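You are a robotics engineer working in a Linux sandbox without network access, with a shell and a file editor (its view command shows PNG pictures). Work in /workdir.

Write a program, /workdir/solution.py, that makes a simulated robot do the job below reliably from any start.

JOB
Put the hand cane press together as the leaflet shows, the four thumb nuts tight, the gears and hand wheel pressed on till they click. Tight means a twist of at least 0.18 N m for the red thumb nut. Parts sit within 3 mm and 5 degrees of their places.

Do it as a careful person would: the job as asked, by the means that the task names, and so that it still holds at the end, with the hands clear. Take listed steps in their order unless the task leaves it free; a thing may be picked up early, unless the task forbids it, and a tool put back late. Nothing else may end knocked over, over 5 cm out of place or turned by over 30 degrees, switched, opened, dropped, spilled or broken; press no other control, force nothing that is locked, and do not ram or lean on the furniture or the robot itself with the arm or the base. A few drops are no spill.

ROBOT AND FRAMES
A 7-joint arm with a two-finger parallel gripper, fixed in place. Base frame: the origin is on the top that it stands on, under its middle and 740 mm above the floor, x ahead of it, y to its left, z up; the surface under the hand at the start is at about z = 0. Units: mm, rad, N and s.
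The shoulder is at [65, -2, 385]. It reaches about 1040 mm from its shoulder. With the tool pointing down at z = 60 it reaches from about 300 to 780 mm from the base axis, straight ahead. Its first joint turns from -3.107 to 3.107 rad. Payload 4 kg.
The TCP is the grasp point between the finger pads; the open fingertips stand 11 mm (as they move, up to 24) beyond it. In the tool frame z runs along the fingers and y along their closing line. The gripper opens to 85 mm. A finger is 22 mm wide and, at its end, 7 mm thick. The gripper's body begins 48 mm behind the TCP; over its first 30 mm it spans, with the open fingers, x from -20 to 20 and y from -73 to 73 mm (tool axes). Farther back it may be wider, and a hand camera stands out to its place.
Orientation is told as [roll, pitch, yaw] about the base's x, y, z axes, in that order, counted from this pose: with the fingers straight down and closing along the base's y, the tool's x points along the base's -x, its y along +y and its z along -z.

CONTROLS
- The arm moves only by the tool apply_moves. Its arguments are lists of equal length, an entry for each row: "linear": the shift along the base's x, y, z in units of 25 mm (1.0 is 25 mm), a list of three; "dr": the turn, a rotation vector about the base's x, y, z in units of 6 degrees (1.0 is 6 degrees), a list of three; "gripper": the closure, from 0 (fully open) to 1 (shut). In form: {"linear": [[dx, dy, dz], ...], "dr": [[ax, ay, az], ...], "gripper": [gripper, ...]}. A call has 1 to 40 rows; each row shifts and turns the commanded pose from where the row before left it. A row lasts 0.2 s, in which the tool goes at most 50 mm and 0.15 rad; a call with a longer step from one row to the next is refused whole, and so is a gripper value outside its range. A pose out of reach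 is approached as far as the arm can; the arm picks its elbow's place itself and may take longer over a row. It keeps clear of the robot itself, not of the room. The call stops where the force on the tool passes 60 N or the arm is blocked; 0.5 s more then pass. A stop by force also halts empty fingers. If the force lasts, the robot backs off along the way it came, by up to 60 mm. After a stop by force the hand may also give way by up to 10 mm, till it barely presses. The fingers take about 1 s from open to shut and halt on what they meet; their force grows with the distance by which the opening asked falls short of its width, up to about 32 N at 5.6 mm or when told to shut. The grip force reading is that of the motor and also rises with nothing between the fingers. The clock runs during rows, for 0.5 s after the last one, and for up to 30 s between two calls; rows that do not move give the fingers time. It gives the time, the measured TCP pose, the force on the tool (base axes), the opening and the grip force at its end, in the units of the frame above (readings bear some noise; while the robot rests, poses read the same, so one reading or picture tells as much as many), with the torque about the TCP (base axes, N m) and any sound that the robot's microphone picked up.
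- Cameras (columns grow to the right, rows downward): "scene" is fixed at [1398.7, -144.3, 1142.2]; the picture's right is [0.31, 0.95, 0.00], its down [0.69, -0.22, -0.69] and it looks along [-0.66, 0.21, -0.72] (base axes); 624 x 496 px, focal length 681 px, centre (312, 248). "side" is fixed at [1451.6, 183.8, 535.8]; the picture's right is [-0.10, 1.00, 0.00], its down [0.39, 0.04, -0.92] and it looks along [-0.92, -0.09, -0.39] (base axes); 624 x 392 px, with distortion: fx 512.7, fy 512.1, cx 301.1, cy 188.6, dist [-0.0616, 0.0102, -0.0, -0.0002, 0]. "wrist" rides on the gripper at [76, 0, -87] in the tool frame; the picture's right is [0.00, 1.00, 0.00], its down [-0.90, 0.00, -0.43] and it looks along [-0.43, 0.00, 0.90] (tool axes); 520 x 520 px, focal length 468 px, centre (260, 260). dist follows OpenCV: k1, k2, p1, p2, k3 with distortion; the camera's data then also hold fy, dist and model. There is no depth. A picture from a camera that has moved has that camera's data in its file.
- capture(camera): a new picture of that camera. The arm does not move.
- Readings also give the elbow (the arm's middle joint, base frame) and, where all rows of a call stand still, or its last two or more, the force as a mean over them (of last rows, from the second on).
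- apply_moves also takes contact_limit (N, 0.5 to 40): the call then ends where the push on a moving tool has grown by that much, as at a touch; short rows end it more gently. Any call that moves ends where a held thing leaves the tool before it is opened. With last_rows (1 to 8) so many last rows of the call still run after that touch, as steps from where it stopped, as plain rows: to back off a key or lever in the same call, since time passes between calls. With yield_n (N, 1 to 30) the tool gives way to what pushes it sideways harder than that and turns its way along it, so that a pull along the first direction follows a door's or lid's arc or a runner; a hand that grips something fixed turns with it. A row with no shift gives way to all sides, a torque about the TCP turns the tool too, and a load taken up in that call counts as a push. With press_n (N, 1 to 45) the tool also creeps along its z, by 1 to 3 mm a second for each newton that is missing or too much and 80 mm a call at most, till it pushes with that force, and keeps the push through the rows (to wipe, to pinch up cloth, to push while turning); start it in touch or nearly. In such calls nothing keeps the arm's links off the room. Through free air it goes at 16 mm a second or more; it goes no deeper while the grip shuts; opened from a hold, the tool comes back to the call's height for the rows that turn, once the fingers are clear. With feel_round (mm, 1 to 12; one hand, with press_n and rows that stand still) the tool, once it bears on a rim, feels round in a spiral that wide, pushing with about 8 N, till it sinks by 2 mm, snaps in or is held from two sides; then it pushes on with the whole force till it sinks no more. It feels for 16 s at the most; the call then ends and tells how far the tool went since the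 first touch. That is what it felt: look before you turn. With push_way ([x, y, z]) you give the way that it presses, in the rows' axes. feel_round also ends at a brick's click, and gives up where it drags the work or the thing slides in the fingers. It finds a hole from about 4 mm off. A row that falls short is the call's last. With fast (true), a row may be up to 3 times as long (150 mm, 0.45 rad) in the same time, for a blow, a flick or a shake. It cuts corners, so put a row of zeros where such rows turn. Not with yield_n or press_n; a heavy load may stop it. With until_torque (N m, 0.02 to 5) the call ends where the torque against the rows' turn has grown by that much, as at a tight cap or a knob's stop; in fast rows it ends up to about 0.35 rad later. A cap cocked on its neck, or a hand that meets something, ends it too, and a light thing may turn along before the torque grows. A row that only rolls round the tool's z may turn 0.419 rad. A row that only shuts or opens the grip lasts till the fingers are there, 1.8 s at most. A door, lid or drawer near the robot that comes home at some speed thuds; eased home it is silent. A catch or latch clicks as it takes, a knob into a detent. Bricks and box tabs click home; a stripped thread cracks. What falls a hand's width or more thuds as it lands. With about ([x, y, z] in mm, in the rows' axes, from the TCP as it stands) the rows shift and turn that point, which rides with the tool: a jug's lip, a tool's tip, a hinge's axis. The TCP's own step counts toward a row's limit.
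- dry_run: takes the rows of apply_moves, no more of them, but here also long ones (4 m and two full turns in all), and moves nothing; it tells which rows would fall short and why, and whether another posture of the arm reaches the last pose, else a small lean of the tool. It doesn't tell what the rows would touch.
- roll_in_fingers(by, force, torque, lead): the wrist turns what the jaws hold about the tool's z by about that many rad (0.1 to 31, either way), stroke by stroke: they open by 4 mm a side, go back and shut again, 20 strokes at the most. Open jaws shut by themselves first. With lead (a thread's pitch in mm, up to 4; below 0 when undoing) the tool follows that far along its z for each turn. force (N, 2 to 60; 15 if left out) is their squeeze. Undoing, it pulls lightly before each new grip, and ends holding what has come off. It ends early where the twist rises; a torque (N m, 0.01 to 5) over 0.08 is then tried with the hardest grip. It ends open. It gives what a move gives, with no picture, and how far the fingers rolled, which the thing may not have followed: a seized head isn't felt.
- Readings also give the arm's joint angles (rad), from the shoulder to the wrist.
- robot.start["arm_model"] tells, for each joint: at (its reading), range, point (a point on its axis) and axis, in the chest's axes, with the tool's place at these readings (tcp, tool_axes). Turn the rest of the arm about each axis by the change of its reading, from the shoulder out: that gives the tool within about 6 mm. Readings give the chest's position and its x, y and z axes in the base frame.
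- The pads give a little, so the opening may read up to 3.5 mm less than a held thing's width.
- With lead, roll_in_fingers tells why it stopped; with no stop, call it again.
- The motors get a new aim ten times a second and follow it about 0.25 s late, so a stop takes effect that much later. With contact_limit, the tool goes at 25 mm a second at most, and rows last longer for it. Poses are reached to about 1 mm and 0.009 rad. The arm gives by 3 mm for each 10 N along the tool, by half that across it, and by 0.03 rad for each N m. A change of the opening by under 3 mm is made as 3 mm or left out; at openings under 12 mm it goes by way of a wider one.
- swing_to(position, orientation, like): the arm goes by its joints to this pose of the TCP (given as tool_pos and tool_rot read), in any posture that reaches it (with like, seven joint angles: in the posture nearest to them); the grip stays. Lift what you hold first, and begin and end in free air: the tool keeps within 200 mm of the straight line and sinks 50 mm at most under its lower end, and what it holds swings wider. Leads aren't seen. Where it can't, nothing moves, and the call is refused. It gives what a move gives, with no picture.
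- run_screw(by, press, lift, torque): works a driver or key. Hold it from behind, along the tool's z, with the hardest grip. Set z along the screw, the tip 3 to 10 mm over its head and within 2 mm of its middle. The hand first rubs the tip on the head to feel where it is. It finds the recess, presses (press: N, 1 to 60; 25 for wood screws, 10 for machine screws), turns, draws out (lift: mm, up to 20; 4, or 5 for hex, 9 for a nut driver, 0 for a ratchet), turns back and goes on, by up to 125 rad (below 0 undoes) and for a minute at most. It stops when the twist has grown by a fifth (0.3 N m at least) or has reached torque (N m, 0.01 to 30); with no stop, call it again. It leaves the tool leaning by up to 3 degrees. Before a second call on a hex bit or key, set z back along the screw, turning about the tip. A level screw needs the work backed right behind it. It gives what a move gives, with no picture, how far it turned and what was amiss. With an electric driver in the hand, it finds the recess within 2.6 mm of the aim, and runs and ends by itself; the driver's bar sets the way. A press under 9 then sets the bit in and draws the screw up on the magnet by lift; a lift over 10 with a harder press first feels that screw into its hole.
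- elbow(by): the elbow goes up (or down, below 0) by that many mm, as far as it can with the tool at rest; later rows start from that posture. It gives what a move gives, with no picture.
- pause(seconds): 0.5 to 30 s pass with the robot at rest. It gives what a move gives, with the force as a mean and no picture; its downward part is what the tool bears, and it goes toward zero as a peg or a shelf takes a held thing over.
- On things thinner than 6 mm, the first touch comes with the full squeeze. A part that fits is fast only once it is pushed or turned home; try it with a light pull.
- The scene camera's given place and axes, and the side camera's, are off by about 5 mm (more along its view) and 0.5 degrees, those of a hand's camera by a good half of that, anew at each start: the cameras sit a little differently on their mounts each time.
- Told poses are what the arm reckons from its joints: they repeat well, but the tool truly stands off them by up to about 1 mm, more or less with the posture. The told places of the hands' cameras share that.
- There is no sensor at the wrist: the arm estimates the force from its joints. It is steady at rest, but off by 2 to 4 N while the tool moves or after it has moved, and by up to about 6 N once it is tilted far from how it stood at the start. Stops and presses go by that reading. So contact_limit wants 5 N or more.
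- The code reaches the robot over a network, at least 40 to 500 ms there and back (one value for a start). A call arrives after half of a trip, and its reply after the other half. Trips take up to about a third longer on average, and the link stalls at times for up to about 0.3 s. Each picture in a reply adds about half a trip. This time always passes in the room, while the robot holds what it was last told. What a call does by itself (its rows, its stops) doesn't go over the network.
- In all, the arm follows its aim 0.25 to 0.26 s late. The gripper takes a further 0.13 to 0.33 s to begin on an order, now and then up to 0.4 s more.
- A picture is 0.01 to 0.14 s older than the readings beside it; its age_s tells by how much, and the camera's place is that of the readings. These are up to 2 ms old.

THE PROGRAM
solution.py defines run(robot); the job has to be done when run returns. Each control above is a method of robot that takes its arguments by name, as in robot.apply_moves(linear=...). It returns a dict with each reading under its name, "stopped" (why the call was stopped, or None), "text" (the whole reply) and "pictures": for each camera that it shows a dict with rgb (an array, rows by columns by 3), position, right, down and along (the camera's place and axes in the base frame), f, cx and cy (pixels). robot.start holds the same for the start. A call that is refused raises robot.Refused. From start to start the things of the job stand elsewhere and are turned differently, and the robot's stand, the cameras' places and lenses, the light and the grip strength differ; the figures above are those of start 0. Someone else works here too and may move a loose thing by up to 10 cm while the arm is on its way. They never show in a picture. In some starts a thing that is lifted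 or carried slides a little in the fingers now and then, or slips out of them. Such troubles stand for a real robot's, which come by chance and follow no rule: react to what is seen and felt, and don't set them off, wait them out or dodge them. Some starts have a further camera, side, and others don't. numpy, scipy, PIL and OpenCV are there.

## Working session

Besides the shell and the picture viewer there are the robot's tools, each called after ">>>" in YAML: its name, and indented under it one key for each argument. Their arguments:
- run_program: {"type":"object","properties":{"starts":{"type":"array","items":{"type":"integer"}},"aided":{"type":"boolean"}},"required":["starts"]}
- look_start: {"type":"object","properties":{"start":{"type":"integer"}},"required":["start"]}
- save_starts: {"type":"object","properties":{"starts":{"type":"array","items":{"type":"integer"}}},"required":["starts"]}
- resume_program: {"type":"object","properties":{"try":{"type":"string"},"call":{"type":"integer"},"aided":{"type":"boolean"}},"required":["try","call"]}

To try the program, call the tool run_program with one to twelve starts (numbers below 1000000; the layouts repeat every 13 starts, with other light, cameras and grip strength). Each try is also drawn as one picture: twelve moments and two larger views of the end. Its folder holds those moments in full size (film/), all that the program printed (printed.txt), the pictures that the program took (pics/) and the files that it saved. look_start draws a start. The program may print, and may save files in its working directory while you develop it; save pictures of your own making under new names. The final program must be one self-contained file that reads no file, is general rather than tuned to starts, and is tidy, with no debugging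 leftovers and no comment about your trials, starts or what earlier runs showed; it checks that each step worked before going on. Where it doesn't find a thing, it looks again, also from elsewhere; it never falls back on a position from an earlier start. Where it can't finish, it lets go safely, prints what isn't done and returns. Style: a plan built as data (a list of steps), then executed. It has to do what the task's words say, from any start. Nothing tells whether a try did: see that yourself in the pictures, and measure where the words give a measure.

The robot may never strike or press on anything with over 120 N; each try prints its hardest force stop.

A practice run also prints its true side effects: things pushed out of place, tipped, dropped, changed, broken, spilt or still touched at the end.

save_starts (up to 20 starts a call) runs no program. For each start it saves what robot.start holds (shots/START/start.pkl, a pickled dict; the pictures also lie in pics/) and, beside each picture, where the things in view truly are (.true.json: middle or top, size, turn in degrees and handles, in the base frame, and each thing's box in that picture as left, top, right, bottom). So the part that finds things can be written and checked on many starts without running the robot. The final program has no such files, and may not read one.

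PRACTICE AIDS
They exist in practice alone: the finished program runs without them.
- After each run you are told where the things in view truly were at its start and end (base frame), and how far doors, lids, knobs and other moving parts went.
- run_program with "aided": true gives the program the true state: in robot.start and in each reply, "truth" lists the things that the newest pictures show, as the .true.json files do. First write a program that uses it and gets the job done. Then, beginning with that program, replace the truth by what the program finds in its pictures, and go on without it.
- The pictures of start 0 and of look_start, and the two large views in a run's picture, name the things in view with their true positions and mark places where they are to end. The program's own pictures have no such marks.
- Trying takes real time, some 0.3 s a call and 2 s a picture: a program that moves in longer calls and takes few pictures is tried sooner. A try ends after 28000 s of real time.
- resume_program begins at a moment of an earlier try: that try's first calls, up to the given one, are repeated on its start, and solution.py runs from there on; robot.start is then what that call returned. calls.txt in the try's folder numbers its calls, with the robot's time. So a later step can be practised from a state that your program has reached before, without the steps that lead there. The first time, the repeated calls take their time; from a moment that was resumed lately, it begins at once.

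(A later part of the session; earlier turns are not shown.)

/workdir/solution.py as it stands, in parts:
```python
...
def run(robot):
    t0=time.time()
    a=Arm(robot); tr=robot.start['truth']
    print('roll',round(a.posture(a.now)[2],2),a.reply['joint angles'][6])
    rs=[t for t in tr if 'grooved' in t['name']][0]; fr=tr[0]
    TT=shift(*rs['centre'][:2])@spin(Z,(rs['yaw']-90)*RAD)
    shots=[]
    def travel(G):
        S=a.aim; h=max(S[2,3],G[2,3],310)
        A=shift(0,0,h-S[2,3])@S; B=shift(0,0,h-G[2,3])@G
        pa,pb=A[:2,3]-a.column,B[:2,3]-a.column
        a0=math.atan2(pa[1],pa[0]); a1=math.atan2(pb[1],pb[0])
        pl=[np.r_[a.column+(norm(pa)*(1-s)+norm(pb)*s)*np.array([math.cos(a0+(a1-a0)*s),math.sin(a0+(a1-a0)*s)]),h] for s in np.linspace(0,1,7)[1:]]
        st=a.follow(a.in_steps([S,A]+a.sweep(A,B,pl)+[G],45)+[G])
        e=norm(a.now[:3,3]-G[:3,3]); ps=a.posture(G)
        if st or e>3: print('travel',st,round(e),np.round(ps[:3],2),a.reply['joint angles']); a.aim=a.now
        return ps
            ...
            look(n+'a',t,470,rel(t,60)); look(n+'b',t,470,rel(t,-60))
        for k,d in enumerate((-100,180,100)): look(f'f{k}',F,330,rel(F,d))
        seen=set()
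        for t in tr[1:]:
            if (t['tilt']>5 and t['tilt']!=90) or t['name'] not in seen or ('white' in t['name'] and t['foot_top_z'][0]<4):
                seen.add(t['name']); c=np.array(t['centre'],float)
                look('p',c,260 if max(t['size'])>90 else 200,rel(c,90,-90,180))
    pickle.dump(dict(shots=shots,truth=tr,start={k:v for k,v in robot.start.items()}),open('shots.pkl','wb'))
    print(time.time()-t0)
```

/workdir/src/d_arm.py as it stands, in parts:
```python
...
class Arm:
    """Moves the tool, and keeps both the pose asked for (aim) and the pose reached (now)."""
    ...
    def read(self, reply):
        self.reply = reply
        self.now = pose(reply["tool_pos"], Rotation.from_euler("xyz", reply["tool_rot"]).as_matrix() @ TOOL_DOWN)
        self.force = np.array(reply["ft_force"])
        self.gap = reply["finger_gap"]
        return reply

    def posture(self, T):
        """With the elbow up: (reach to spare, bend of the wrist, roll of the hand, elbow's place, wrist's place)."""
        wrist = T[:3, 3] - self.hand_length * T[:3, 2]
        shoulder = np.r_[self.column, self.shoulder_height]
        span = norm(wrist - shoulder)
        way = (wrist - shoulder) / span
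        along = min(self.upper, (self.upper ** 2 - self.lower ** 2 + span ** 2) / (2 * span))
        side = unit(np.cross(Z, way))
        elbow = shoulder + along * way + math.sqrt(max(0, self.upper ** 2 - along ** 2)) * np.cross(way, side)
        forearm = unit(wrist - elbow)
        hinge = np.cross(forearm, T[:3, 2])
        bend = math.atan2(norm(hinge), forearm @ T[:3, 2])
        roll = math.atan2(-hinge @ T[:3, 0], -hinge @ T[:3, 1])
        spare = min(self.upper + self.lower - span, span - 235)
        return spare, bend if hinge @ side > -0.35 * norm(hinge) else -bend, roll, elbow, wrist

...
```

View /workdir/start0/pics/000_scene.png

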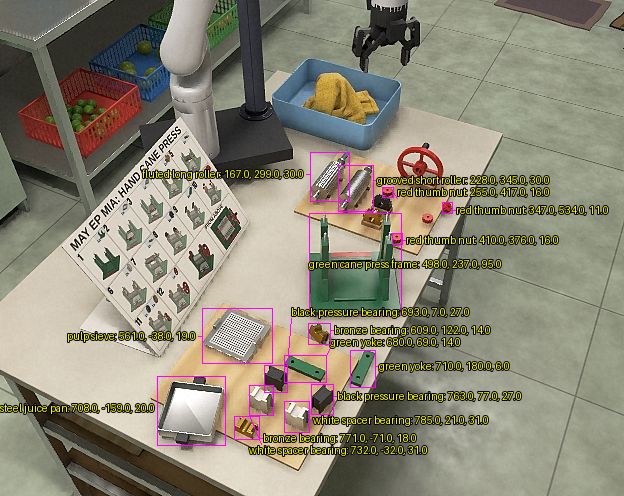

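```bash
cd /workdir && cat dev/measure.py && cat dev/base.py && cat dev/mont.py && python3 -c "
import pickle
s=pickle.load(open('shots/1/start.pkl','rb'))
print(s.keys()); print(s['arm_model']); print(s['text'])
for i in range(13):
    try: s=pickle.load(open(f'shots/{i}/start.pkl','rb'))
    except: continue
    print(i,s['tool_pos'],s['tool_rot'],s['joint angles'],list(s['pictures']))
"; cat shots/1/pics/*scene.true.json | head -c 3000
```

```text
import sys,glob,pickle
sys.path.insert(0,'/workdir/src')
from a_geom import *
class V:
    def __init__(s,f):
        d=pickle.load(open(f,'rb')); p=d['pic']; s.name=f.split('/')[-1][:-4]; s.o=d['o']
        R=np.c_[p['right'],p['down'],p['along']]; U,_,W=np.linalg.svd(R)
        s.T=pose(p['position'],U@W); s.f=p['f']; s.c=np.array([p['cx']-.5,p['cy']-.5]); s.rgb=p['rgb']
        s.img=cv2.GaussianBlur(np.sqrt(p['rgb'].astype(np.float32)+6)*16,(0,0),0.7)
        s.mask=np.ones((520,520),bool); s.mask[320:,:125]=0; s.mask[320:,400:]=0
        s.d=np.zeros(6)
    def proj(s,P,T):
        q=carry(inverse(T),P); return q[:,:2]/q[:,2:]*s.f+s.c
def peaks(img,uv,n,L):
    t=np.c_[-n[:,1],n[:,0]]; ss=np.arange(-L-1,L+1.01,0.5)
    prof=0
    for w in(-1.5,0,1.5):
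        m=(uv[:,None]+n[:,None]*ss[None,:,None]+t[:,None]*w).astype(np.float32)
        prof=prof+cv2.remap(img,m[...,0],m[...,1],cv2.INTER_LINEAR,borderMode=cv2.BORDER_REPLICATE)/3
    g=norm(prof[:,2:]-prof[:,:-2],axis=2); s=ss[2:-2]
    c=g[:,1:-1]; pk=(c>=g[:,:-2])&(c>g[:,2:])
    sub=0.25*(g[:,2:]-g[:,:-2])/np.maximum(2*c-g[:,2:]-g[:,:-2],1e-6)
    return s+np.where(pk,sub,0),np.where(pk,c,0)
def bundle(items,views,cal,stages=(14,8,5,3,2,2),freecal=True,vs=0.6):
    """items: dict(build,par,T,views,sig)"""
    for L in stages:
        idx=6 ; 
        for v in views.values(): v.i=idx; idx+=6
        for it in items: it['i']=idx; idx+=6+len(it['par'])
        H=np.zeros((idx,idx)); rows=[]
        for it in items:
            sh=it['build'](**it['par']); it['sh']=sh; dP=[]
            for k in it['par']:
                e=it['build'](**{**it['par'],k:it['par'][k]+0.01}).edges[sh.index]
                dP.append((e[:,0]+sh.share*(e[:,1]-e[:,0])-sh.points)/0.01)
            for name in it['views']:
                if name not in views: continue
                v=views[name]; C=nudge(nudge(v.T,cal),v.d); eye=carry(inverse(it['T']),C[:3,3])
                k,ol=sh.seen_from(eye); W=carry(it['T'],sh.points[k]); ok=np.ones(len(k),bool)
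                for o in items:
                    if o is not it and 'sh' in o: I=inverse(o['T']); ok&=~o['sh'].blocks(carry(I,W),carry(I,C[:3,3]))
                uv=v.proj(W,C); ok&=(uv>8).all(1)&(uv<511).all(1); ok[ok]=v.mask[uv[ok,1].astype(int),uv[ok,0].astype(int)]
                k=k[ok];uv=uv[ok];W=W[ok]
                if len(k)<5: continue
                t=v.proj(carry(it['T'],sh.points[k]+0.1*sh.tangents[k]),C)-uv; t/=norm(t,axis=1)[:,None]; n=np.c_[-t[:,1],t[:,0]]
                s,g=peaks(v.img,uv,n,L)
                J=np.zeros((len(k),idx)); E=np.eye(6)*np.r_[[.01]*3,[1e-4]*3]
                for j in range(6):
                    J[:,v.i+j]=((v.proj(W,nudge(C,E[j]))-uv)*n).sum(1)/E[j,j]; J[:,j]=J[:,v.i+j]*freecal
                    J[:,it['i']+j]=((v.proj(carry(nudge(it['T'],E[j]),sh.points[k]),C)-uv)*n).sum(1)/E[j,j]
                for j,d in enumerate(dP): J[:,it['i']+6+j]=((v.proj(carry(it['T'],sh.points[k]+0.01*d[k]),C)-uv)*n).sum(1)/0.01
                rows.append((J,s,g))
        J,s,g=[np.vstack(x) for x in zip(*rows)]; g=g/(g+12)*(g>2.5)
        pw=np.zeros(idx); p0=np.zeros(idx); pw[:6]=1/np.r_[[3]*3,[.006]*3]**2; p0[:6]=-cal
        for v in views.values(): pw[v.i:v.i+6]=1/np.r_[[vs]*3,[.001]*3]**2; p0[v.i:v.i+6]=-v.d
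        for it in items:
            it.setdefault('T0',it['T']); pw[it['i']:it['i']+6]=1/np.array(it.get('sig',[5,5,.3,.003,.003,.05]))**2; p0[it['i']:it['i']+6]=offset(it['T'],it['T0'])
            pw[it['i']+6:it['i']+6+len(it['par'])]=1/(0.15*L)**2 if L<9 else 100
        x=np.zeros(idx)
        for sg in np.geomspace(L/2,max(L/5,0.6),10):
            d=J@x; w=g*np.exp(-(s-d[:,None])**2/2/sg**2); tot=w.sum(1); tgt=(w*s).sum(1)/(tot+1e-9); wt=tot/(tot+0.15)/sg**2*0.3
            x=np.linalg.solve(J.T@(J*wt[:,None])+np.diag(pw),J.T@(wt*tgt)+pw*p0)
        cal=cal+x[:6]
        for v in views.values(): v.d=v.d+x[v.i:v.i+6]
        for it in items:
            it['T']=nudge(it['T'],x[it['i']:it['i']+6])
            for j,k in enumerate(it['par']): it['par'][k]+=x[it['i']+6+j]
    print('inl',(tot>0.15).mean().round(2),'rms',np.sqrt(np.average((tgt-d)**2,weights=wt)).round(2),'cal',cal.round(4))
    for it in items: print(it['build'].__name__,it['T'][:3,3].round(1),np.degrees(Rotation.from_matrix(it['T'][:3,:3]).as_euler('xyz')).round(1),{k:round(float(v),2) for k,v in it['par'].items()})
    return cal
def show(pairs,views,cal,out,size=460,cols=4):
    ims=[]
    for it,name in pairs:
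        v=views[name]; C=nudge(nudge(v.T,cal),v.d); sh=it['build'](**it['par']); k,_=sh.seen_from(carry(inverse(it['T']),C[:3,3]))
        uv=v.proj(carry(it['T'],sh.points[k]),C); q=np.clip(uv,0,519); c=(q.min(0)+q.max(0))/2; r=(q.max(0)-q.min(0)).max()/2+10; sc=size/2/r
        M=np.array([[-sc,0,size/2+sc*c[0]],[0,-sc,size/2+sc*c[1]]]); im=cv2.warpAffine(v.rgb[:,:,::-1],M,(size,size),flags=cv2.INTER_CUBIC)
        im=(255*(im/255.)**0.7).astype(np.uint8)
        for p in uv@M[:,:2].T+M[:,2]: cv2.circle(im,(int(round(p[0])),int(round(p[1]))),1,(255,255,0),-1)
        ims.append(im)
    while len(ims)%cols: ims.append(ims[0]*0)
    cv2.imwrite(out,np.vstack([np.hstack(ims[i:i+cols]) for i in range(0,len(ims),cols)]))
def at(x,y,z,yaw): return shift(x,y,z)@spin(Z,yaw*RAD)
import math, pickle, os, sys, time, json
import numpy as np, cv2
from scipy.spatial.transform import Rotation as Rot
R0 = np.diag([-1.0, 1.0, -1.0])
def rpy2R(r): return Rot.from_euler('xyz', r).as_matrix() @ R0
def R2rpy(R): return Rot.from_matrix(R @ R0.T).as_euler('xyz')
def Rz(a): return Rot.from_rotvec([0,0,a]).as_matrix()
def unit(v): v=np.asarray(v,float); return v/np.linalg.norm(v)
CAM_P=np.array([76,0,-87.]); 
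CAM_R=np.array([[0,1,0],[-0.902,0,-0.4318],[-0.4318,0,0.902]]).T
class Arm:
    def __init__(s, robot):
        s.r=robot; s.last=robot.start; s.g=0.0; s.n=0
        s.p=np.array(s.last['tool_pos'],float); s.R=rpy2R(s.last['tool_rot'])
    def upd(s,o):
        s.last=o; return o
    def pose(s): return np.array(s.last['tool_pos'],float), rpy2R(s.last['tool_rot'])
    def go(s,p=None,R=None,g=None,step=40,rstep=0.13,**kw):
        p0,R0_=s.pose()
        p=p0 if p is None else np.array(p,float); R=R0_ if R is None else R
        if g is not None: s.g=g
        d=p-p0; rv=Rot.from_matrix(R@R0_.T).as_rotvec()
        n=max(1,int(math.ceil(max(np.linalg.norm(d)/step,np.linalg.norm(rv)/rstep))))
        k=0
        while k<n:
            m=min(40,n-k); k+=m
            o=s.upd(s.r.apply_moves(linear=[list(d/n/25)]*m,dr=[list(np.degrees(rv)/n/6)]*m,gripper=[s.g]*m,**kw))
            if o['stopped']: print('stopped',o['stopped']); break
        return o
    def swing(s,p,R,**kw):
        return s.upd(s.r.swing_to(position=[float(x) for x in p],orientation=[float(x) for x in R2rpy(R)],**kw))
    def snap(s,name,cam='wrist'):
        o=s.r.capture(camera=cam); pic=o['pictures'][cam]
        cv2.imwrite(f'{name}.png',pic['rgb'][:,:,::-1]); 
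        pickle.dump(dict(pic=pic,o={k:v for k,v in s.last.items() if k!='pictures'},c={k:v for k,v in o.items() if k!='pictures'}),open(f'{name}.pkl','wb'))
        return pic
def cam_pose(target,dist,az,el,roll=0):
    """tool pose whose camera looks at target from dist, looking toward azimuth az, el below level"""
    al=np.array([math.cos(az)*math.cos(el),math.sin(az)*math.cos(el),-math.sin(el)])
    right=np.array([-math.sin(az),math.cos(az),0.]) * -1
    down=np.cross(al,right)
    C=np.array([right,down,al]).T@Rz(roll)
    R=C@CAM_R.T
    U,_,V=np.linalg.svd(R); R=U@V
    return np.array(target)-al*dist-R@CAM_P,R
def orbit(a,views,safe=340):
    for name,t,dist,az,el in views:
        p,R=cam_pose(t,dist,math.radians(az),math.radians(el),math.pi)
        try:
            q,_=a.pose()
            if q[2]<safe: a.go([q[0],q[1],safe])
            a.swing([p[0],p[1],max(safe,p[2])],R)
            o=a.go(p,R)
            e=np.linalg.norm(a.pose()[0]-p)
            if e>5: print(name,az,el,'short',round(e))
            a.snap(f'{name}_{az}_{el}')
        except a.r.Refused as e: print(name,az,el,'refused',str(e)[:200])
def ray(p,u,v):
    x=(u-p['cx'])/p['f'];y=(v-p['cy'])/p['f']
    return np.array(p['position']),np.array(p['right'])*x+np.array(p['down'])*y+np.array(p['along'])
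def onz(p,u,v,z):
    o,r=ray(p,u,v); return o+r*(z-o[2])/r[2]
import sys,cv2,numpy as np
def mont(files,cols,out,scale=1,rot=False,crop=None,label=True):
    ims=[]
    for f in files:
        i=cv2.imread(f)
        if crop: i=i[crop[1]:crop[3],crop[0]:crop[2]]
        if rot: i=i[::-1,::-1]
        i=cv2.resize(i,None,fx=scale,fy=scale,interpolation=cv2.INTER_CUBIC if scale>1 else cv2.INTER_AREA)
        if label: cv2.putText(i,f.split('/')[-1][:-4],(3,12),0,0.45,(0,255,255),1)
        ims.append(i)
    h=max(i.shape[0] for i in ims); w=max(i.shape[1] for i in ims)
    rows=(len(ims)+cols-1)//cols
    o=np.zeros((rows*h,cols*w,3),np.uint8)
    for k,i in enumerate(ims): o[k//cols*h:k//cols*h+i.shape[0],k%cols*w:k%cols*w+i.shape[1]]=i
    cv2.imwrite(out,o)
if __name__=='__main__':
    import argparse
    p=argparse.ArgumentParser(); p.add_argument('f',nargs='+'); p.add_argument('-c',type=int,default=3); p.add_argument('-s',type=float,default=1); p.add_argument('-r',action='store_true'); p.add_argument('-o',default='/workdir/v/a.png'); p.add_argument('--crop')
    a=p.parse_args(); mont(a.f,a.c,a.o,a.s,a.r,[int(x) for x in a.crop.split(',')] if a.crop else None)
dict_keys(['stopped', 'text', 'clock', 'tool_pos', 'tool_rot', 'ft_force', 'ft_torque', 'finger_gap', 'finger_force', 'joint angles', 'elbow', 'chest position', 'chest axes', 'pictures', 'arm_model'])
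{'at': [0.42726, 0.65485, 0.92014, 1.55701, -0.54594, 1.20393, -2.54923], 'range': [[-3.05433, 3.05433], [-2.19911, 2.19911], [-3.05433, 3.05433], [0.03491, 2.53073], [-3.05433, 3.05433], [-2.04204, 2.04204], [-3.05433, 3.05433]], 'point': [[60.0, 0.0, -128.3], [62.2, -4.9, 0.0], [181.5, 42.4, 166.9], [300.2, 100.7, 330.6], [463.7, -2.8, 253.0], [545.8, -57.9, 215.0], [546.0, -57.8, 47.6]], 'axis': [[0.0, 0.0, 1.0], [-0.4144, 0.9101, 0.0], [-0.5543, -0.2524, -0.7931], [0.3233, 0.8128, -0.4846], [-0.7745, 0.5215, 0.3579], [0.5586, 0.8294, 0.0002], [-0.0008, 0.0003, 1.0]], 'slides': [False, False, False, False, False, False, False], 'tcp': [546.2, -57.9, -94.5], 'tool_axes': [[-1.0, 0.0003, -0.0008], [0.0003, 1.0, -0.0003], [0.0008, -0.0003, -1.0]]}
clock: 0.0
tool_pos: [546.1, -58.1, 290.1]
tool_rot: [0.0, 0.0, 0.0]
ft_force: [0.0, 0.0, 0.0]
ft_torque: [0.0, 0.0, 0.0]
finger_gap: 85.3
finger_force: 0.0
joint angles: [0.428, 0.654, 0.92, 1.557, -0.546, 1.204, -2.55]
elbow: [300.0, 101.1, 715.1]
chest position: [0.1, -0.1, 384.9]
chest axes: [[1.0, -0.0002, 0.0], [0.0002, 1.0, 0.0], [0.0, 0.0, 1.0]]
0 [189.8, 410.4, 338.9] [0.002, 0.0, 0.0] [1.185, 0.356, -0.105, 1.648, 0.04, 1.14, 1.841] ['scene', 'wrist', 'side']
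1 [546.1, -58.1, 290.1] [0.0, 0.0, 0.0] [0.428, 0.654, 0.92, 1.557, -0.546, 1.204, -2.55] ['scene', 'wrist', 'side']
2 [474.8, 168.7, 329.1] [0.0, 0.0, 0.0] [-0.106, 0.508, -0.749, 1.593, 0.365, 1.185, 2.423] ['scene', 'wrist', 'side']
3 [362.3, -283.2, 370.5] [0.0, 0.0, 0.0] [-0.627, 0.284, 0.171, 1.641, -0.051, 1.22, -2.334] ['scene', 'wrist', 'side']
4 [286.4, -365.1, 284.0] [0.0, 0.0, 0.0] [-0.941, 0.414, 0.108, 1.756, -0.052, 0.976, -2.072] ['scene', 'wrist', 'side']
5 [531.3, 266.5, 271.6] [0.0, 0.0, 0.0] [0.302, 0.698, -0.38, 1.347, 0.265, 1.147, 2.431] ['scene', 'wrist', 'side']
6 [550.2, 17.6, 347.7] [0.001, 0.0, 0.0] [-0.565, 0.747, -1.159, 1.396, 0.681, 1.429, 2.559] ['scene', 'wrist', 'side']
7 [459.3, -25.8, 371.6] [0.0, -0.002, 0.0] [-0.918, 0.67, -1.459, 1.651, 0.674, 1.438, 2.525] ['scene', 'wrist', 'side']
8 [121.9, 443.5, 331.3] [0.0, 0.0, -0.002] [1.346, 0.401, -0.119, 1.606, 0.052, 1.138, 1.663] ['scene', 'wrist', 'side']
9 [400.7, 362.2, 325.5] [0.0, 0.0, 0.0] [0.728, 0.517, -0.138, 1.438, 0.073, 1.19, 2.267] ['scene', 'wrist', 'side']
10 [167.4, -434.9, 335.5] [-0.003, 0.0, 0.002] [-1.29, 0.389, 0.058, 1.604, -0.023, 1.145, -1.787] ['scene', 'wrist', 'side']
12 [543.6, 281.4, 277.4] [0.0, 0.0, 0.0] [0.321, 0.733, -0.391, 1.262, 0.276, 1.199, 2.421] ['scene', 'wrist', 'side']
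{"time_s": 0.0, "things": [{"name": "green cane press frame", "centre": [338.0, -288.0, 95.0], "size": [190.0, 170.0, 190.0], "yaw": 112.0, "tilt": 0, "foot_top_z": [0.0, 190.0], "box": [285, 167, 405, 304]}, {"name": "steel juice pan", "centre": [-60.0, -244.0, 20.0], "size": [102.0, 136.0, 24.0], "yaw": -95.0, "tilt": 0, "foot_top_z": [8.0, 32.0], "box": [118, 330, 208, 411]}, {"name": "pulp sieve", "centre": [127.0, -220.0, 19.0], "size": [102.0, 104.0, 21.0], "yaw": 0.0, "tilt": 0, "foot_top_z": [8.0, 29.0], "box": [201, 270, 281, 330]}, {"name": "bronze bearing", "centre": [-45.0, -345.0, 18.0], "size": [22.0, 38.0, 20.0], "yaw": 0.0, "tilt": 0, "foot_top_z": [8.0, 28.0], "box": [197, 386, 225, 417]}, {"name": "white spacer bearing", "centre": [10.0, -345.0, 31.0], "size": [22.0, 38.0, 46.0], "yaw": 0.0, "tilt": 0, "foot_top_z": [8.0, 54.0], "box": [223, 355, 252, 394]}, {"name": "black pressure bearing", "centre": [65.0, -345.0, 27.0], "size": [22.0, 38.0, 37.0], "yaw": 0.0, "tilt": 0, "foot_top_z": [8.0, 45.0], "box": [249, 338, 277, 372]}, {"name": "green yoke", "centre": [118.0, -380.0, 14.0], "size": [22.0, 80.0, 11.0], "yaw": 0.0, "tilt": 0, "foot_top_z": [8.0, 19.0], "box": [280, 333, 324, 371]}, {"name": "bronze bearing", "centre": [-45.0, -420.0, 18.0], "size": [22.0, 38.0, 20.0], "yaw": 0.0, "tilt": 0, "foot_top_z": [8.0, 28.0], "box": [229, 416, 258, 448]}, {"name": "white spacer bearing", "centre": [10.0, -420.0, 31.0], "size": [22.0, 38.0, 46.0], "yaw": 0.0, "tilt": 0, "foot_top_z": [8.0, 54.0], "box": [255, 383, 285, 423]}, {"name": "black pressure bearing", "centre": [65.0, -420.0, 27.0], "size": [22.0, 38.0, 37.0], "yaw": 0.0, "tilt": 0, "foot_top_z": [8.0, 45.0], "box": [282, 364, 310, 399]}, {"name": "green yoke", "centre": [172.0, -380.0, 14.0], "size":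 [22.0, 80.0, 11.0], "yaw": 0.0, "tilt": 0, "foot_top_z": [8.0, 19.0], "box": [302, 315, 345, 351]}, {"name": "grooved short roller", "centre": [629.0, -243.0, 30.0], "size": [44.0, 44.0, 172.0], "yaw": 90.0, "tilt": 90, "foot_top_z": [8.0, 52.0], "box": [393, 156, 441, 196]}, {"name": "fluted long roller", "centre": [638.0, -168.0, 30.0], "size": [44.0, 44.0, 193.0], "yaw": 92.0, "tilt": 90, "foot_top_z": [8.0, 52.0], "box": [364, 140, 419, 182]}, {"name": "red thumb nut", "centre": [502.0, -401.0, 12.0], "size": [26.0, 26.0, 15.0], "yaw": 61.0, "tilt": 49, "foot_top_z": [-7.0, 30.0], "box": [436, 236, 450, 249]}, {"name": "red thumb nut", "centre": [570.0, -424.0, 16.0], "size": [26.0, 26.0, 15.0], "yaw": -1.0, "tilt": 0, "foot_top_z": [8.0, 23.0], "box": [466, 223, 480, 235]}, {"name": "red thumb nut", "centre": [697.0, -479.0, 8.0], "size": [26.0, 26.0, 15.0], "yaw": -121.0, "tilt": 0, "foot_top_z": [0.0, 15.0], "box": [521, 208, 534, 220]}]}
```

```bash
cd /workdir && sed -i 's/roll = math.atan2(-hinge @ T\[:3, 0\], -hinge @ T\[:3, 1\])/roll = math.atan2(hinge @ T[:3, 0], -hinge @ T[:3, 1])/' src/d_arm.py && python3 - <<'E'
import re
s=open('solution.py').read()
s=s.replace("if st or e>3: print('travel',st,round(e),np.round(ps[:3],2),a.reply['joint angles']); a.aim=a.now",
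"log.append((st,round(e,1),np.round(ps[:3],2).tolist(),a.reply['joint angles']))\n        if st or e>3: print('travel',log[-1]); a.aim=a.now")
s=s.replace("shots=[]","shots=[]; log=[]").replace("print(time.time()-t0)","open('log.txt','w').write('\\n'.join(map(str,log)))")
open('solution.py','w').write(s)
E
python3 - <<'E'
import sys,pickle; sys.path.insert(0,'/workdir/src')
from d_arm import *
class R: pass
for i in (0,1,2,3,4,7,10):
    r=R(); r.start=pickle.load(open(f'/workdir/shots/{i}/start.pkl','rb')); a=Arm(r); print(i,np.round(a.posture(a.now)[:3],2),r.start['joint angles'])
E
rm -rf runs/009_*
```

```text
0 [231.01   1.14   1.88] [1.185, 0.356, -0.105, 1.648, 0.04, 1.14, 1.841]
1 [200.74   1.08  -3.02] [0.428, 0.654, 0.92, 1.557, -0.546, 1.204, -2.55]
2 [220.66   1.13   2.76] [-0.106, 0.508, -0.749, 1.593, 0.365, 1.185, 2.423]
3 [226.64   1.22  -2.39] [-0.627, 0.284, 0.171, 1.641, -0.051, 1.22, -2.334]
4 [242.72   0.97  -2.13] [-0.941, 0.414, 0.108, 1.756, -0.052, 0.976, -2.072]
7 [237.76   1.21  -3.08] [-0.918, 0.67, -1.459, 1.651, 0.674, 1.438, 2.525]
10 [218.12   1.15  -1.81] [-1.29, 0.389, 0.058, 1.604, -0.023, 1.145, -1.787]
```

>>> run_program:
  starts: [13,20]
  aided: true

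```text
start 13: the program ran to its end; ended at 88 s after 37 calls; force stops 0; side effects: none; picture: runs/010_start13/film.png
truly, at the start (base frame, mm): green cane press frame middle [498.0, 237.0, 95.0], turned -107.0 degrees; steel juice pan middle [708.0, -159.0, 20.0], turned 64.0 degrees; pulp sieve middle [561.0, -38.0, 19.0], turned 135.0 degrees; bronze bearing middle [771.0, -71.0, 18.0], turned 135.0 degrees; white spacer bearing middle [732.0, -32.0, 31.0], turned 135.0 degrees; black pressure bearing middle [693.0, 7.0, 27.0], turned 135.0 degrees; green yoke middle [680.0, 69.0, 14.0], turned 135.0 degrees; bronze bearing middle [609.0, 122.0, 14.0], turned -69.0 degrees; white spacer bearing middle [785.0, 21.0, 31.0], turned 135.0 degrees; black pressure bearing middle [763.0, 77.0, 27.0], turned 30.0 degrees; green yoke middle [710.0, 180.0, 6.0], turned -131.0 degrees; grooved short roller middle [228.0, 345.0, 30.0], turned -136.0 degrees; fluted long roller middle [167.0, 299.0, 30.0], turned -134.0 degrees; red thumb nut middle [255.0, 417.0, 16.0], turned -111.0 degrees; red thumb nut middle [410.0, 376.0, 16.0], turned -24.0 degrees; red thumb nut middle [347.0, 534.0, 11.0], turned 180.0 degrees
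truly, at the end (base frame, mm): green cane press frame middle [498.0, 237.0, 95.0], turned -107.0 degrees; steel juice pan middle [708.0, -159.0, 20.0], turned 64.0 degrees; pulp sieve middle [561.0, -38.0, 19.0], turned 135.0 degrees; bronze bearing middle [771.0, -71.0, 18.0], turned 135.0 degrees; white spacer bearing middle [732.0, -32.0, 31.0], turned 135.0 degrees; black pressure bearing middle [693.0, 7.0, 27.0], turned 135.0 degrees; green yoke middle [680.0, 69.0, 14.0], turned 135.0 degrees; bronze bearing middle [609.0, 122.0, 14.0], turned -69.0 degrees; white spacer bearing middle [785.0, 21.0, 31.0], turned 135.0 degrees; black pressure bearing middle [763.0, 77.0, 27.0], turned 30.0 degrees; green yoke middle [710.0, 180.0, 6.0], turned -131.0 degrees; grooved short roller middle [228.0, 345.0, 30.0], turned -136.0 degrees; fluted long roller middle [167.0, 299.0, 30.0], turned -134.0 degrees; red thumb nut middle [255.0, 417.0, 16.0], turned -111.0 degrees; red thumb nut middle [410.0, 376.0, 16.0], turned -24.0 degrees; red thumb nut middle [347.0, 534.0, 11.0], turned 180.0 degrees
roll -3.13 2.197

start 20: the program ran to its end; ended at 86 s after 33 calls; force stops 0; side effects: none; picture: runs/010_start20/film.png
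truly, at the start (base frame, mm): green cane press frame middle [490.0, -9.0, 95.0], turned 89.0 degrees; steel juice pan middle [215.0, -236.0, 20.0], turned 43.0 degrees; pulp sieve middle [316.0, -143.0, 19.0], turned 43.0 degrees; bronze bearing middle [527.0, -298.0, 15.0], turned 14.0 degrees; white spacer bearing middle [272.0, -351.0, 31.0], turned -25.0 degrees; black pressure bearing middle [339.0, -272.0, 27.0], turned -74.0 degrees; green yoke middle [418.0, -267.0, 14.0], turned 43.0 degrees; bronze bearing middle [311.0, -388.0, 18.0], turned -32.0 degrees; white spacer bearing middle [365.0, -370.0, 31.0], turned 43.0 degrees; black pressure bearing middle [417.0, -360.0, 27.0], turned -127.0 degrees; green yoke middle [448.0, -203.0, 14.0], turned -132.0 degrees; grooved short roller middle [699.0, 197.0, 30.0], turned 134.0 degrees; fluted long roller middle [653.0, 257.0, 30.0], turned 136.0 degrees; red thumb nut middle [868.0, 89.0, 16.0], turned 113.0 degrees; red thumb nut middle [779.0, 140.0, 16.0], turned -16.0 degrees; red thumb nut middle [759.0, -58.0, 8.0], turned 116.0 degrees
truly, at the end (base frame, mm): green cane press frame middle [490.0, -9.0, 95.0], turned 89.0 degrees; steel juice pan middle [215.0, -236.0, 20.0], turned 43.0 degrees; pulp sieve middle [316.0, -143.0, 19.0], turned 43.0 degrees; bronze bearing middle [527.0, -298.0, 15.0], turned 14.0 degrees; white spacer bearing middle [272.0, -351.0, 31.0], turned -25.0 degrees; black pressure bearing middle [339.0, -272.0, 27.0], turned -74.0 degrees; green yoke middle [418.0, -267.0, 14.0], turned 43.0 degrees; bronze bearing middle [311.0, -388.0, 18.0], turned -32.0 degrees; white spacer bearing middle [365.0, -370.0, 31.0], turned 43.0 degrees; black pressure bearing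 middle [417.0, -360.0, 27.0], turned -127.0 degrees; green yoke middle [448.0, -203.0, 14.0], turned -132.0 degrees; grooved short roller middle [699.0, 197.0, 30.0], turned 134.0 degrees; fluted long roller middle [653.0, 257.0, 30.0], turned 136.0 degrees; red thumb nut middle [868.0, 89.0, 16.0], turned 113.0 degrees; red thumb nut middle [779.0, 140.0, 16.0], turned -16.0 degrees; red thumb nut middle [759.0, -58.0, 8.0], turned 116.0 degrees
roll 2.82 2.499
```

```bash
cd /workdir && cat runs/010_start13/log.txt; echo; cat runs/010_start20/log.txt; echo; python3 dev/mont.py runs/010_start20/pics/00[1-8]*wrist.png -c 4 -s 0.8; ls runs/010_start20/pics | head -30
```

```text
(None, np.float64(0.4), [120.41, 1.35, -1.89], [-0.38, 0.648, -0.305, 1.162, 0.19, 1.36, -2.021])
(None, np.float64(0.7), [120.78, 1.34, 1.9], [-0.319, 0.911, -1.236, 1.152, 0.841, 1.58, 1.354])
(None, np.float64(1.3), [222.47, 1.11, -1.93], [0.342, 0.265, -0.599, 1.805, 0.164, 1.124, -2.107])
(None, np.float64(0.8), [245.98, 1.13, 1.68], [0.548, 0.836, -1.611, 1.712, 0.836, 1.503, 0.826])
(None, np.float64(1.0), [169.2, 1.17, 1.22], [0.031, 0.93, -1.293, 1.372, 0.888, 1.473, 0.559])
(None, np.float64(1.1), [125.52, 1.26, -0.05], [0.054, 0.883, -0.988, 1.169, 0.705, 1.426, -0.496])
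(None, np.float64(0.6), [175.23, 1.16, -1.32], [-0.042, 0.668, -0.723, 1.41, 0.454, 1.229, -1.679])
(None, np.float64(0.7), [60.12, 1.23, -1.5], [-0.442, 1.129, -0.449, 0.806, 0.424, 1.274, -1.686])
(None, np.float64(0.7), [223.12, 0.79, -1.49], [-0.45, 0.801, -0.499, 1.606, 0.469, 0.857, -1.878])
(None, np.float64(0.3), [103.83, 0.77, -1.54], [-0.305, 1.124, -0.443, 1.068, 0.527, 0.84, -1.845])
(None, np.float64(0.4), [60.69, 1.17, -1.55], [-0.22, 1.199, -0.48, 0.81, 0.475, 1.216, -1.761])
(None, np.float64(0.4), [100.63, 1.02, -1.56], [-0.208, 1.11, -0.489, 1.054, 0.499, 1.086, -1.838])
(None, np.float64(0.9), [110.71, 0.97, -1.56], [-0.119, 1.112, -0.489, 1.107, 0.51, 1.037, -1.866])
(None, np.float64(0.5), [172.15, 0.8, -1.57], [-0.065, 1.0, -0.496, 1.401, 0.546, 0.876, -1.97])
(None, np.float64(0.3), [159.31, 0.58, -1.61], [0.524, 0.646, -0.709, 2.025, 0.646, 0.705, -2.234])
(None, np.float64(0.1), [95.0, 0.46, -1.62], [0.569, 0.548, -0.731, 2.236, 0.681, 0.59, -2.328])
(None, np.float64(0.8), [225.66, 0.55, -1.66], [0.71, 0.89, -0.627, 1.794, 0.763, 0.719, -2.314])
(None, np.float64(1.2), [129.11, 0.91, -1.64], [0.759, 1.126, -0.663, 1.199, 0.702, 1.037, -2.07])
(None, np.float64(0.3), [197.35, 1.09, -1.65], [-0.642, 0.138, 0.471, 1.925, -0.068, 1.094, -1.564])
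(None, np.float64(0.9), [179.51, 1.08, 1.85], [-0.478, 0.091, -0.12, 1.97, 0.014, 1.084, 1.836])
(None, np.float64(1.1), [37.67, 1.6, -1.94], [0.19, 0.897, 0.386, 0.667, -0.3, 1.614, -1.826])
(None, np.float64(1.3), [68.46, 1.48, 2.29], [0.199, 0.822, -0.49, 0.876, 0.354, 1.508, 2.094])
(None, np.float64(1.2), [232.88, 1.06, 1.25], [-0.045, 0.436, -0.241, 1.655, 0.115, 1.066, 1.143])
(None, np.float64(1.0), [187.65, 1.13, 0.0], [0.042, 0.527, 0.106, 1.482, -0.058, 1.138, 0.051])
(None, np.float64(0.9), [232.62, 1.06, -1.25], [0.143, 0.438, 0.454, 1.672, -0.211, 1.08, -1.049])
(None, np.float64(1.5), [96.35, 0.43, 0.14], [-0.696, 0.471, 0.37, 2.26, -0.372, 0.466, 0.524])
(None, np.float64(1.2), [106.86, 0.45, 0.07], [-0.316, 0.48, 0.248, 2.222, -0.244, 0.468, 0.321])
(None, np.float64(1.0), [179.63, 0.78, -1.5], [-0.286, 0.97, 0.557, 1.459, -0.597, 0.888, -1.058])
(None, np.float64(1.6), [179.24, 0.49, -1.43], [-0.648, 0.747, 0.599, 1.99, -0.707, 0.625, -0.77])
(None, np.float64(1.2), [167.52, 0.45, 0.09], [-0.602, 0.681, 0.244, 2.028, -0.339, 0.468, 0.415])
(None, np.float64(1.5), [213.57, 0.52, -1.48], [-0.333, 0.806, 0.504, 1.878, -0.641, 0.621, -0.906])
(None, np.float64(1.3), [58.62, 1.25, -1.54], [0.394, 1.091, 0.443, 0.831, -0.407, 1.286, -1.367])
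(None, np.float64(1.4), [81.04, 1.17, -1.55], [0.511, 1.026, 0.403, 0.972, -0.368, 1.206, -1.36])
(None, np.float64(1.2), [92.57, 0.53, -1.56], [0.237, 1.155, 0.346, 1.044, -0.55, 0.578, -1.237])
000_scene.json
000_scene.png
000_side.json
000_side.png
000_wrist.json
000_wrist.png
004_wrist.json
004_wrist.png
007_wrist.json
007_wrist.png
010_wrist.json
010_wrist.png
013_wrist.json
013_wrist.png
015_wrist.json
015_wrist.png
018_wrist.json
018_wrist.png
020_wrist.json
020_wrist.png
023_wrist.json
023_wrist.png
025_wrist.json
025_wrist.png
028_wrist.json
028_wrist.png
030_wrist.json
030_wrist.png
033_wrist.json
033_wrist.png
```

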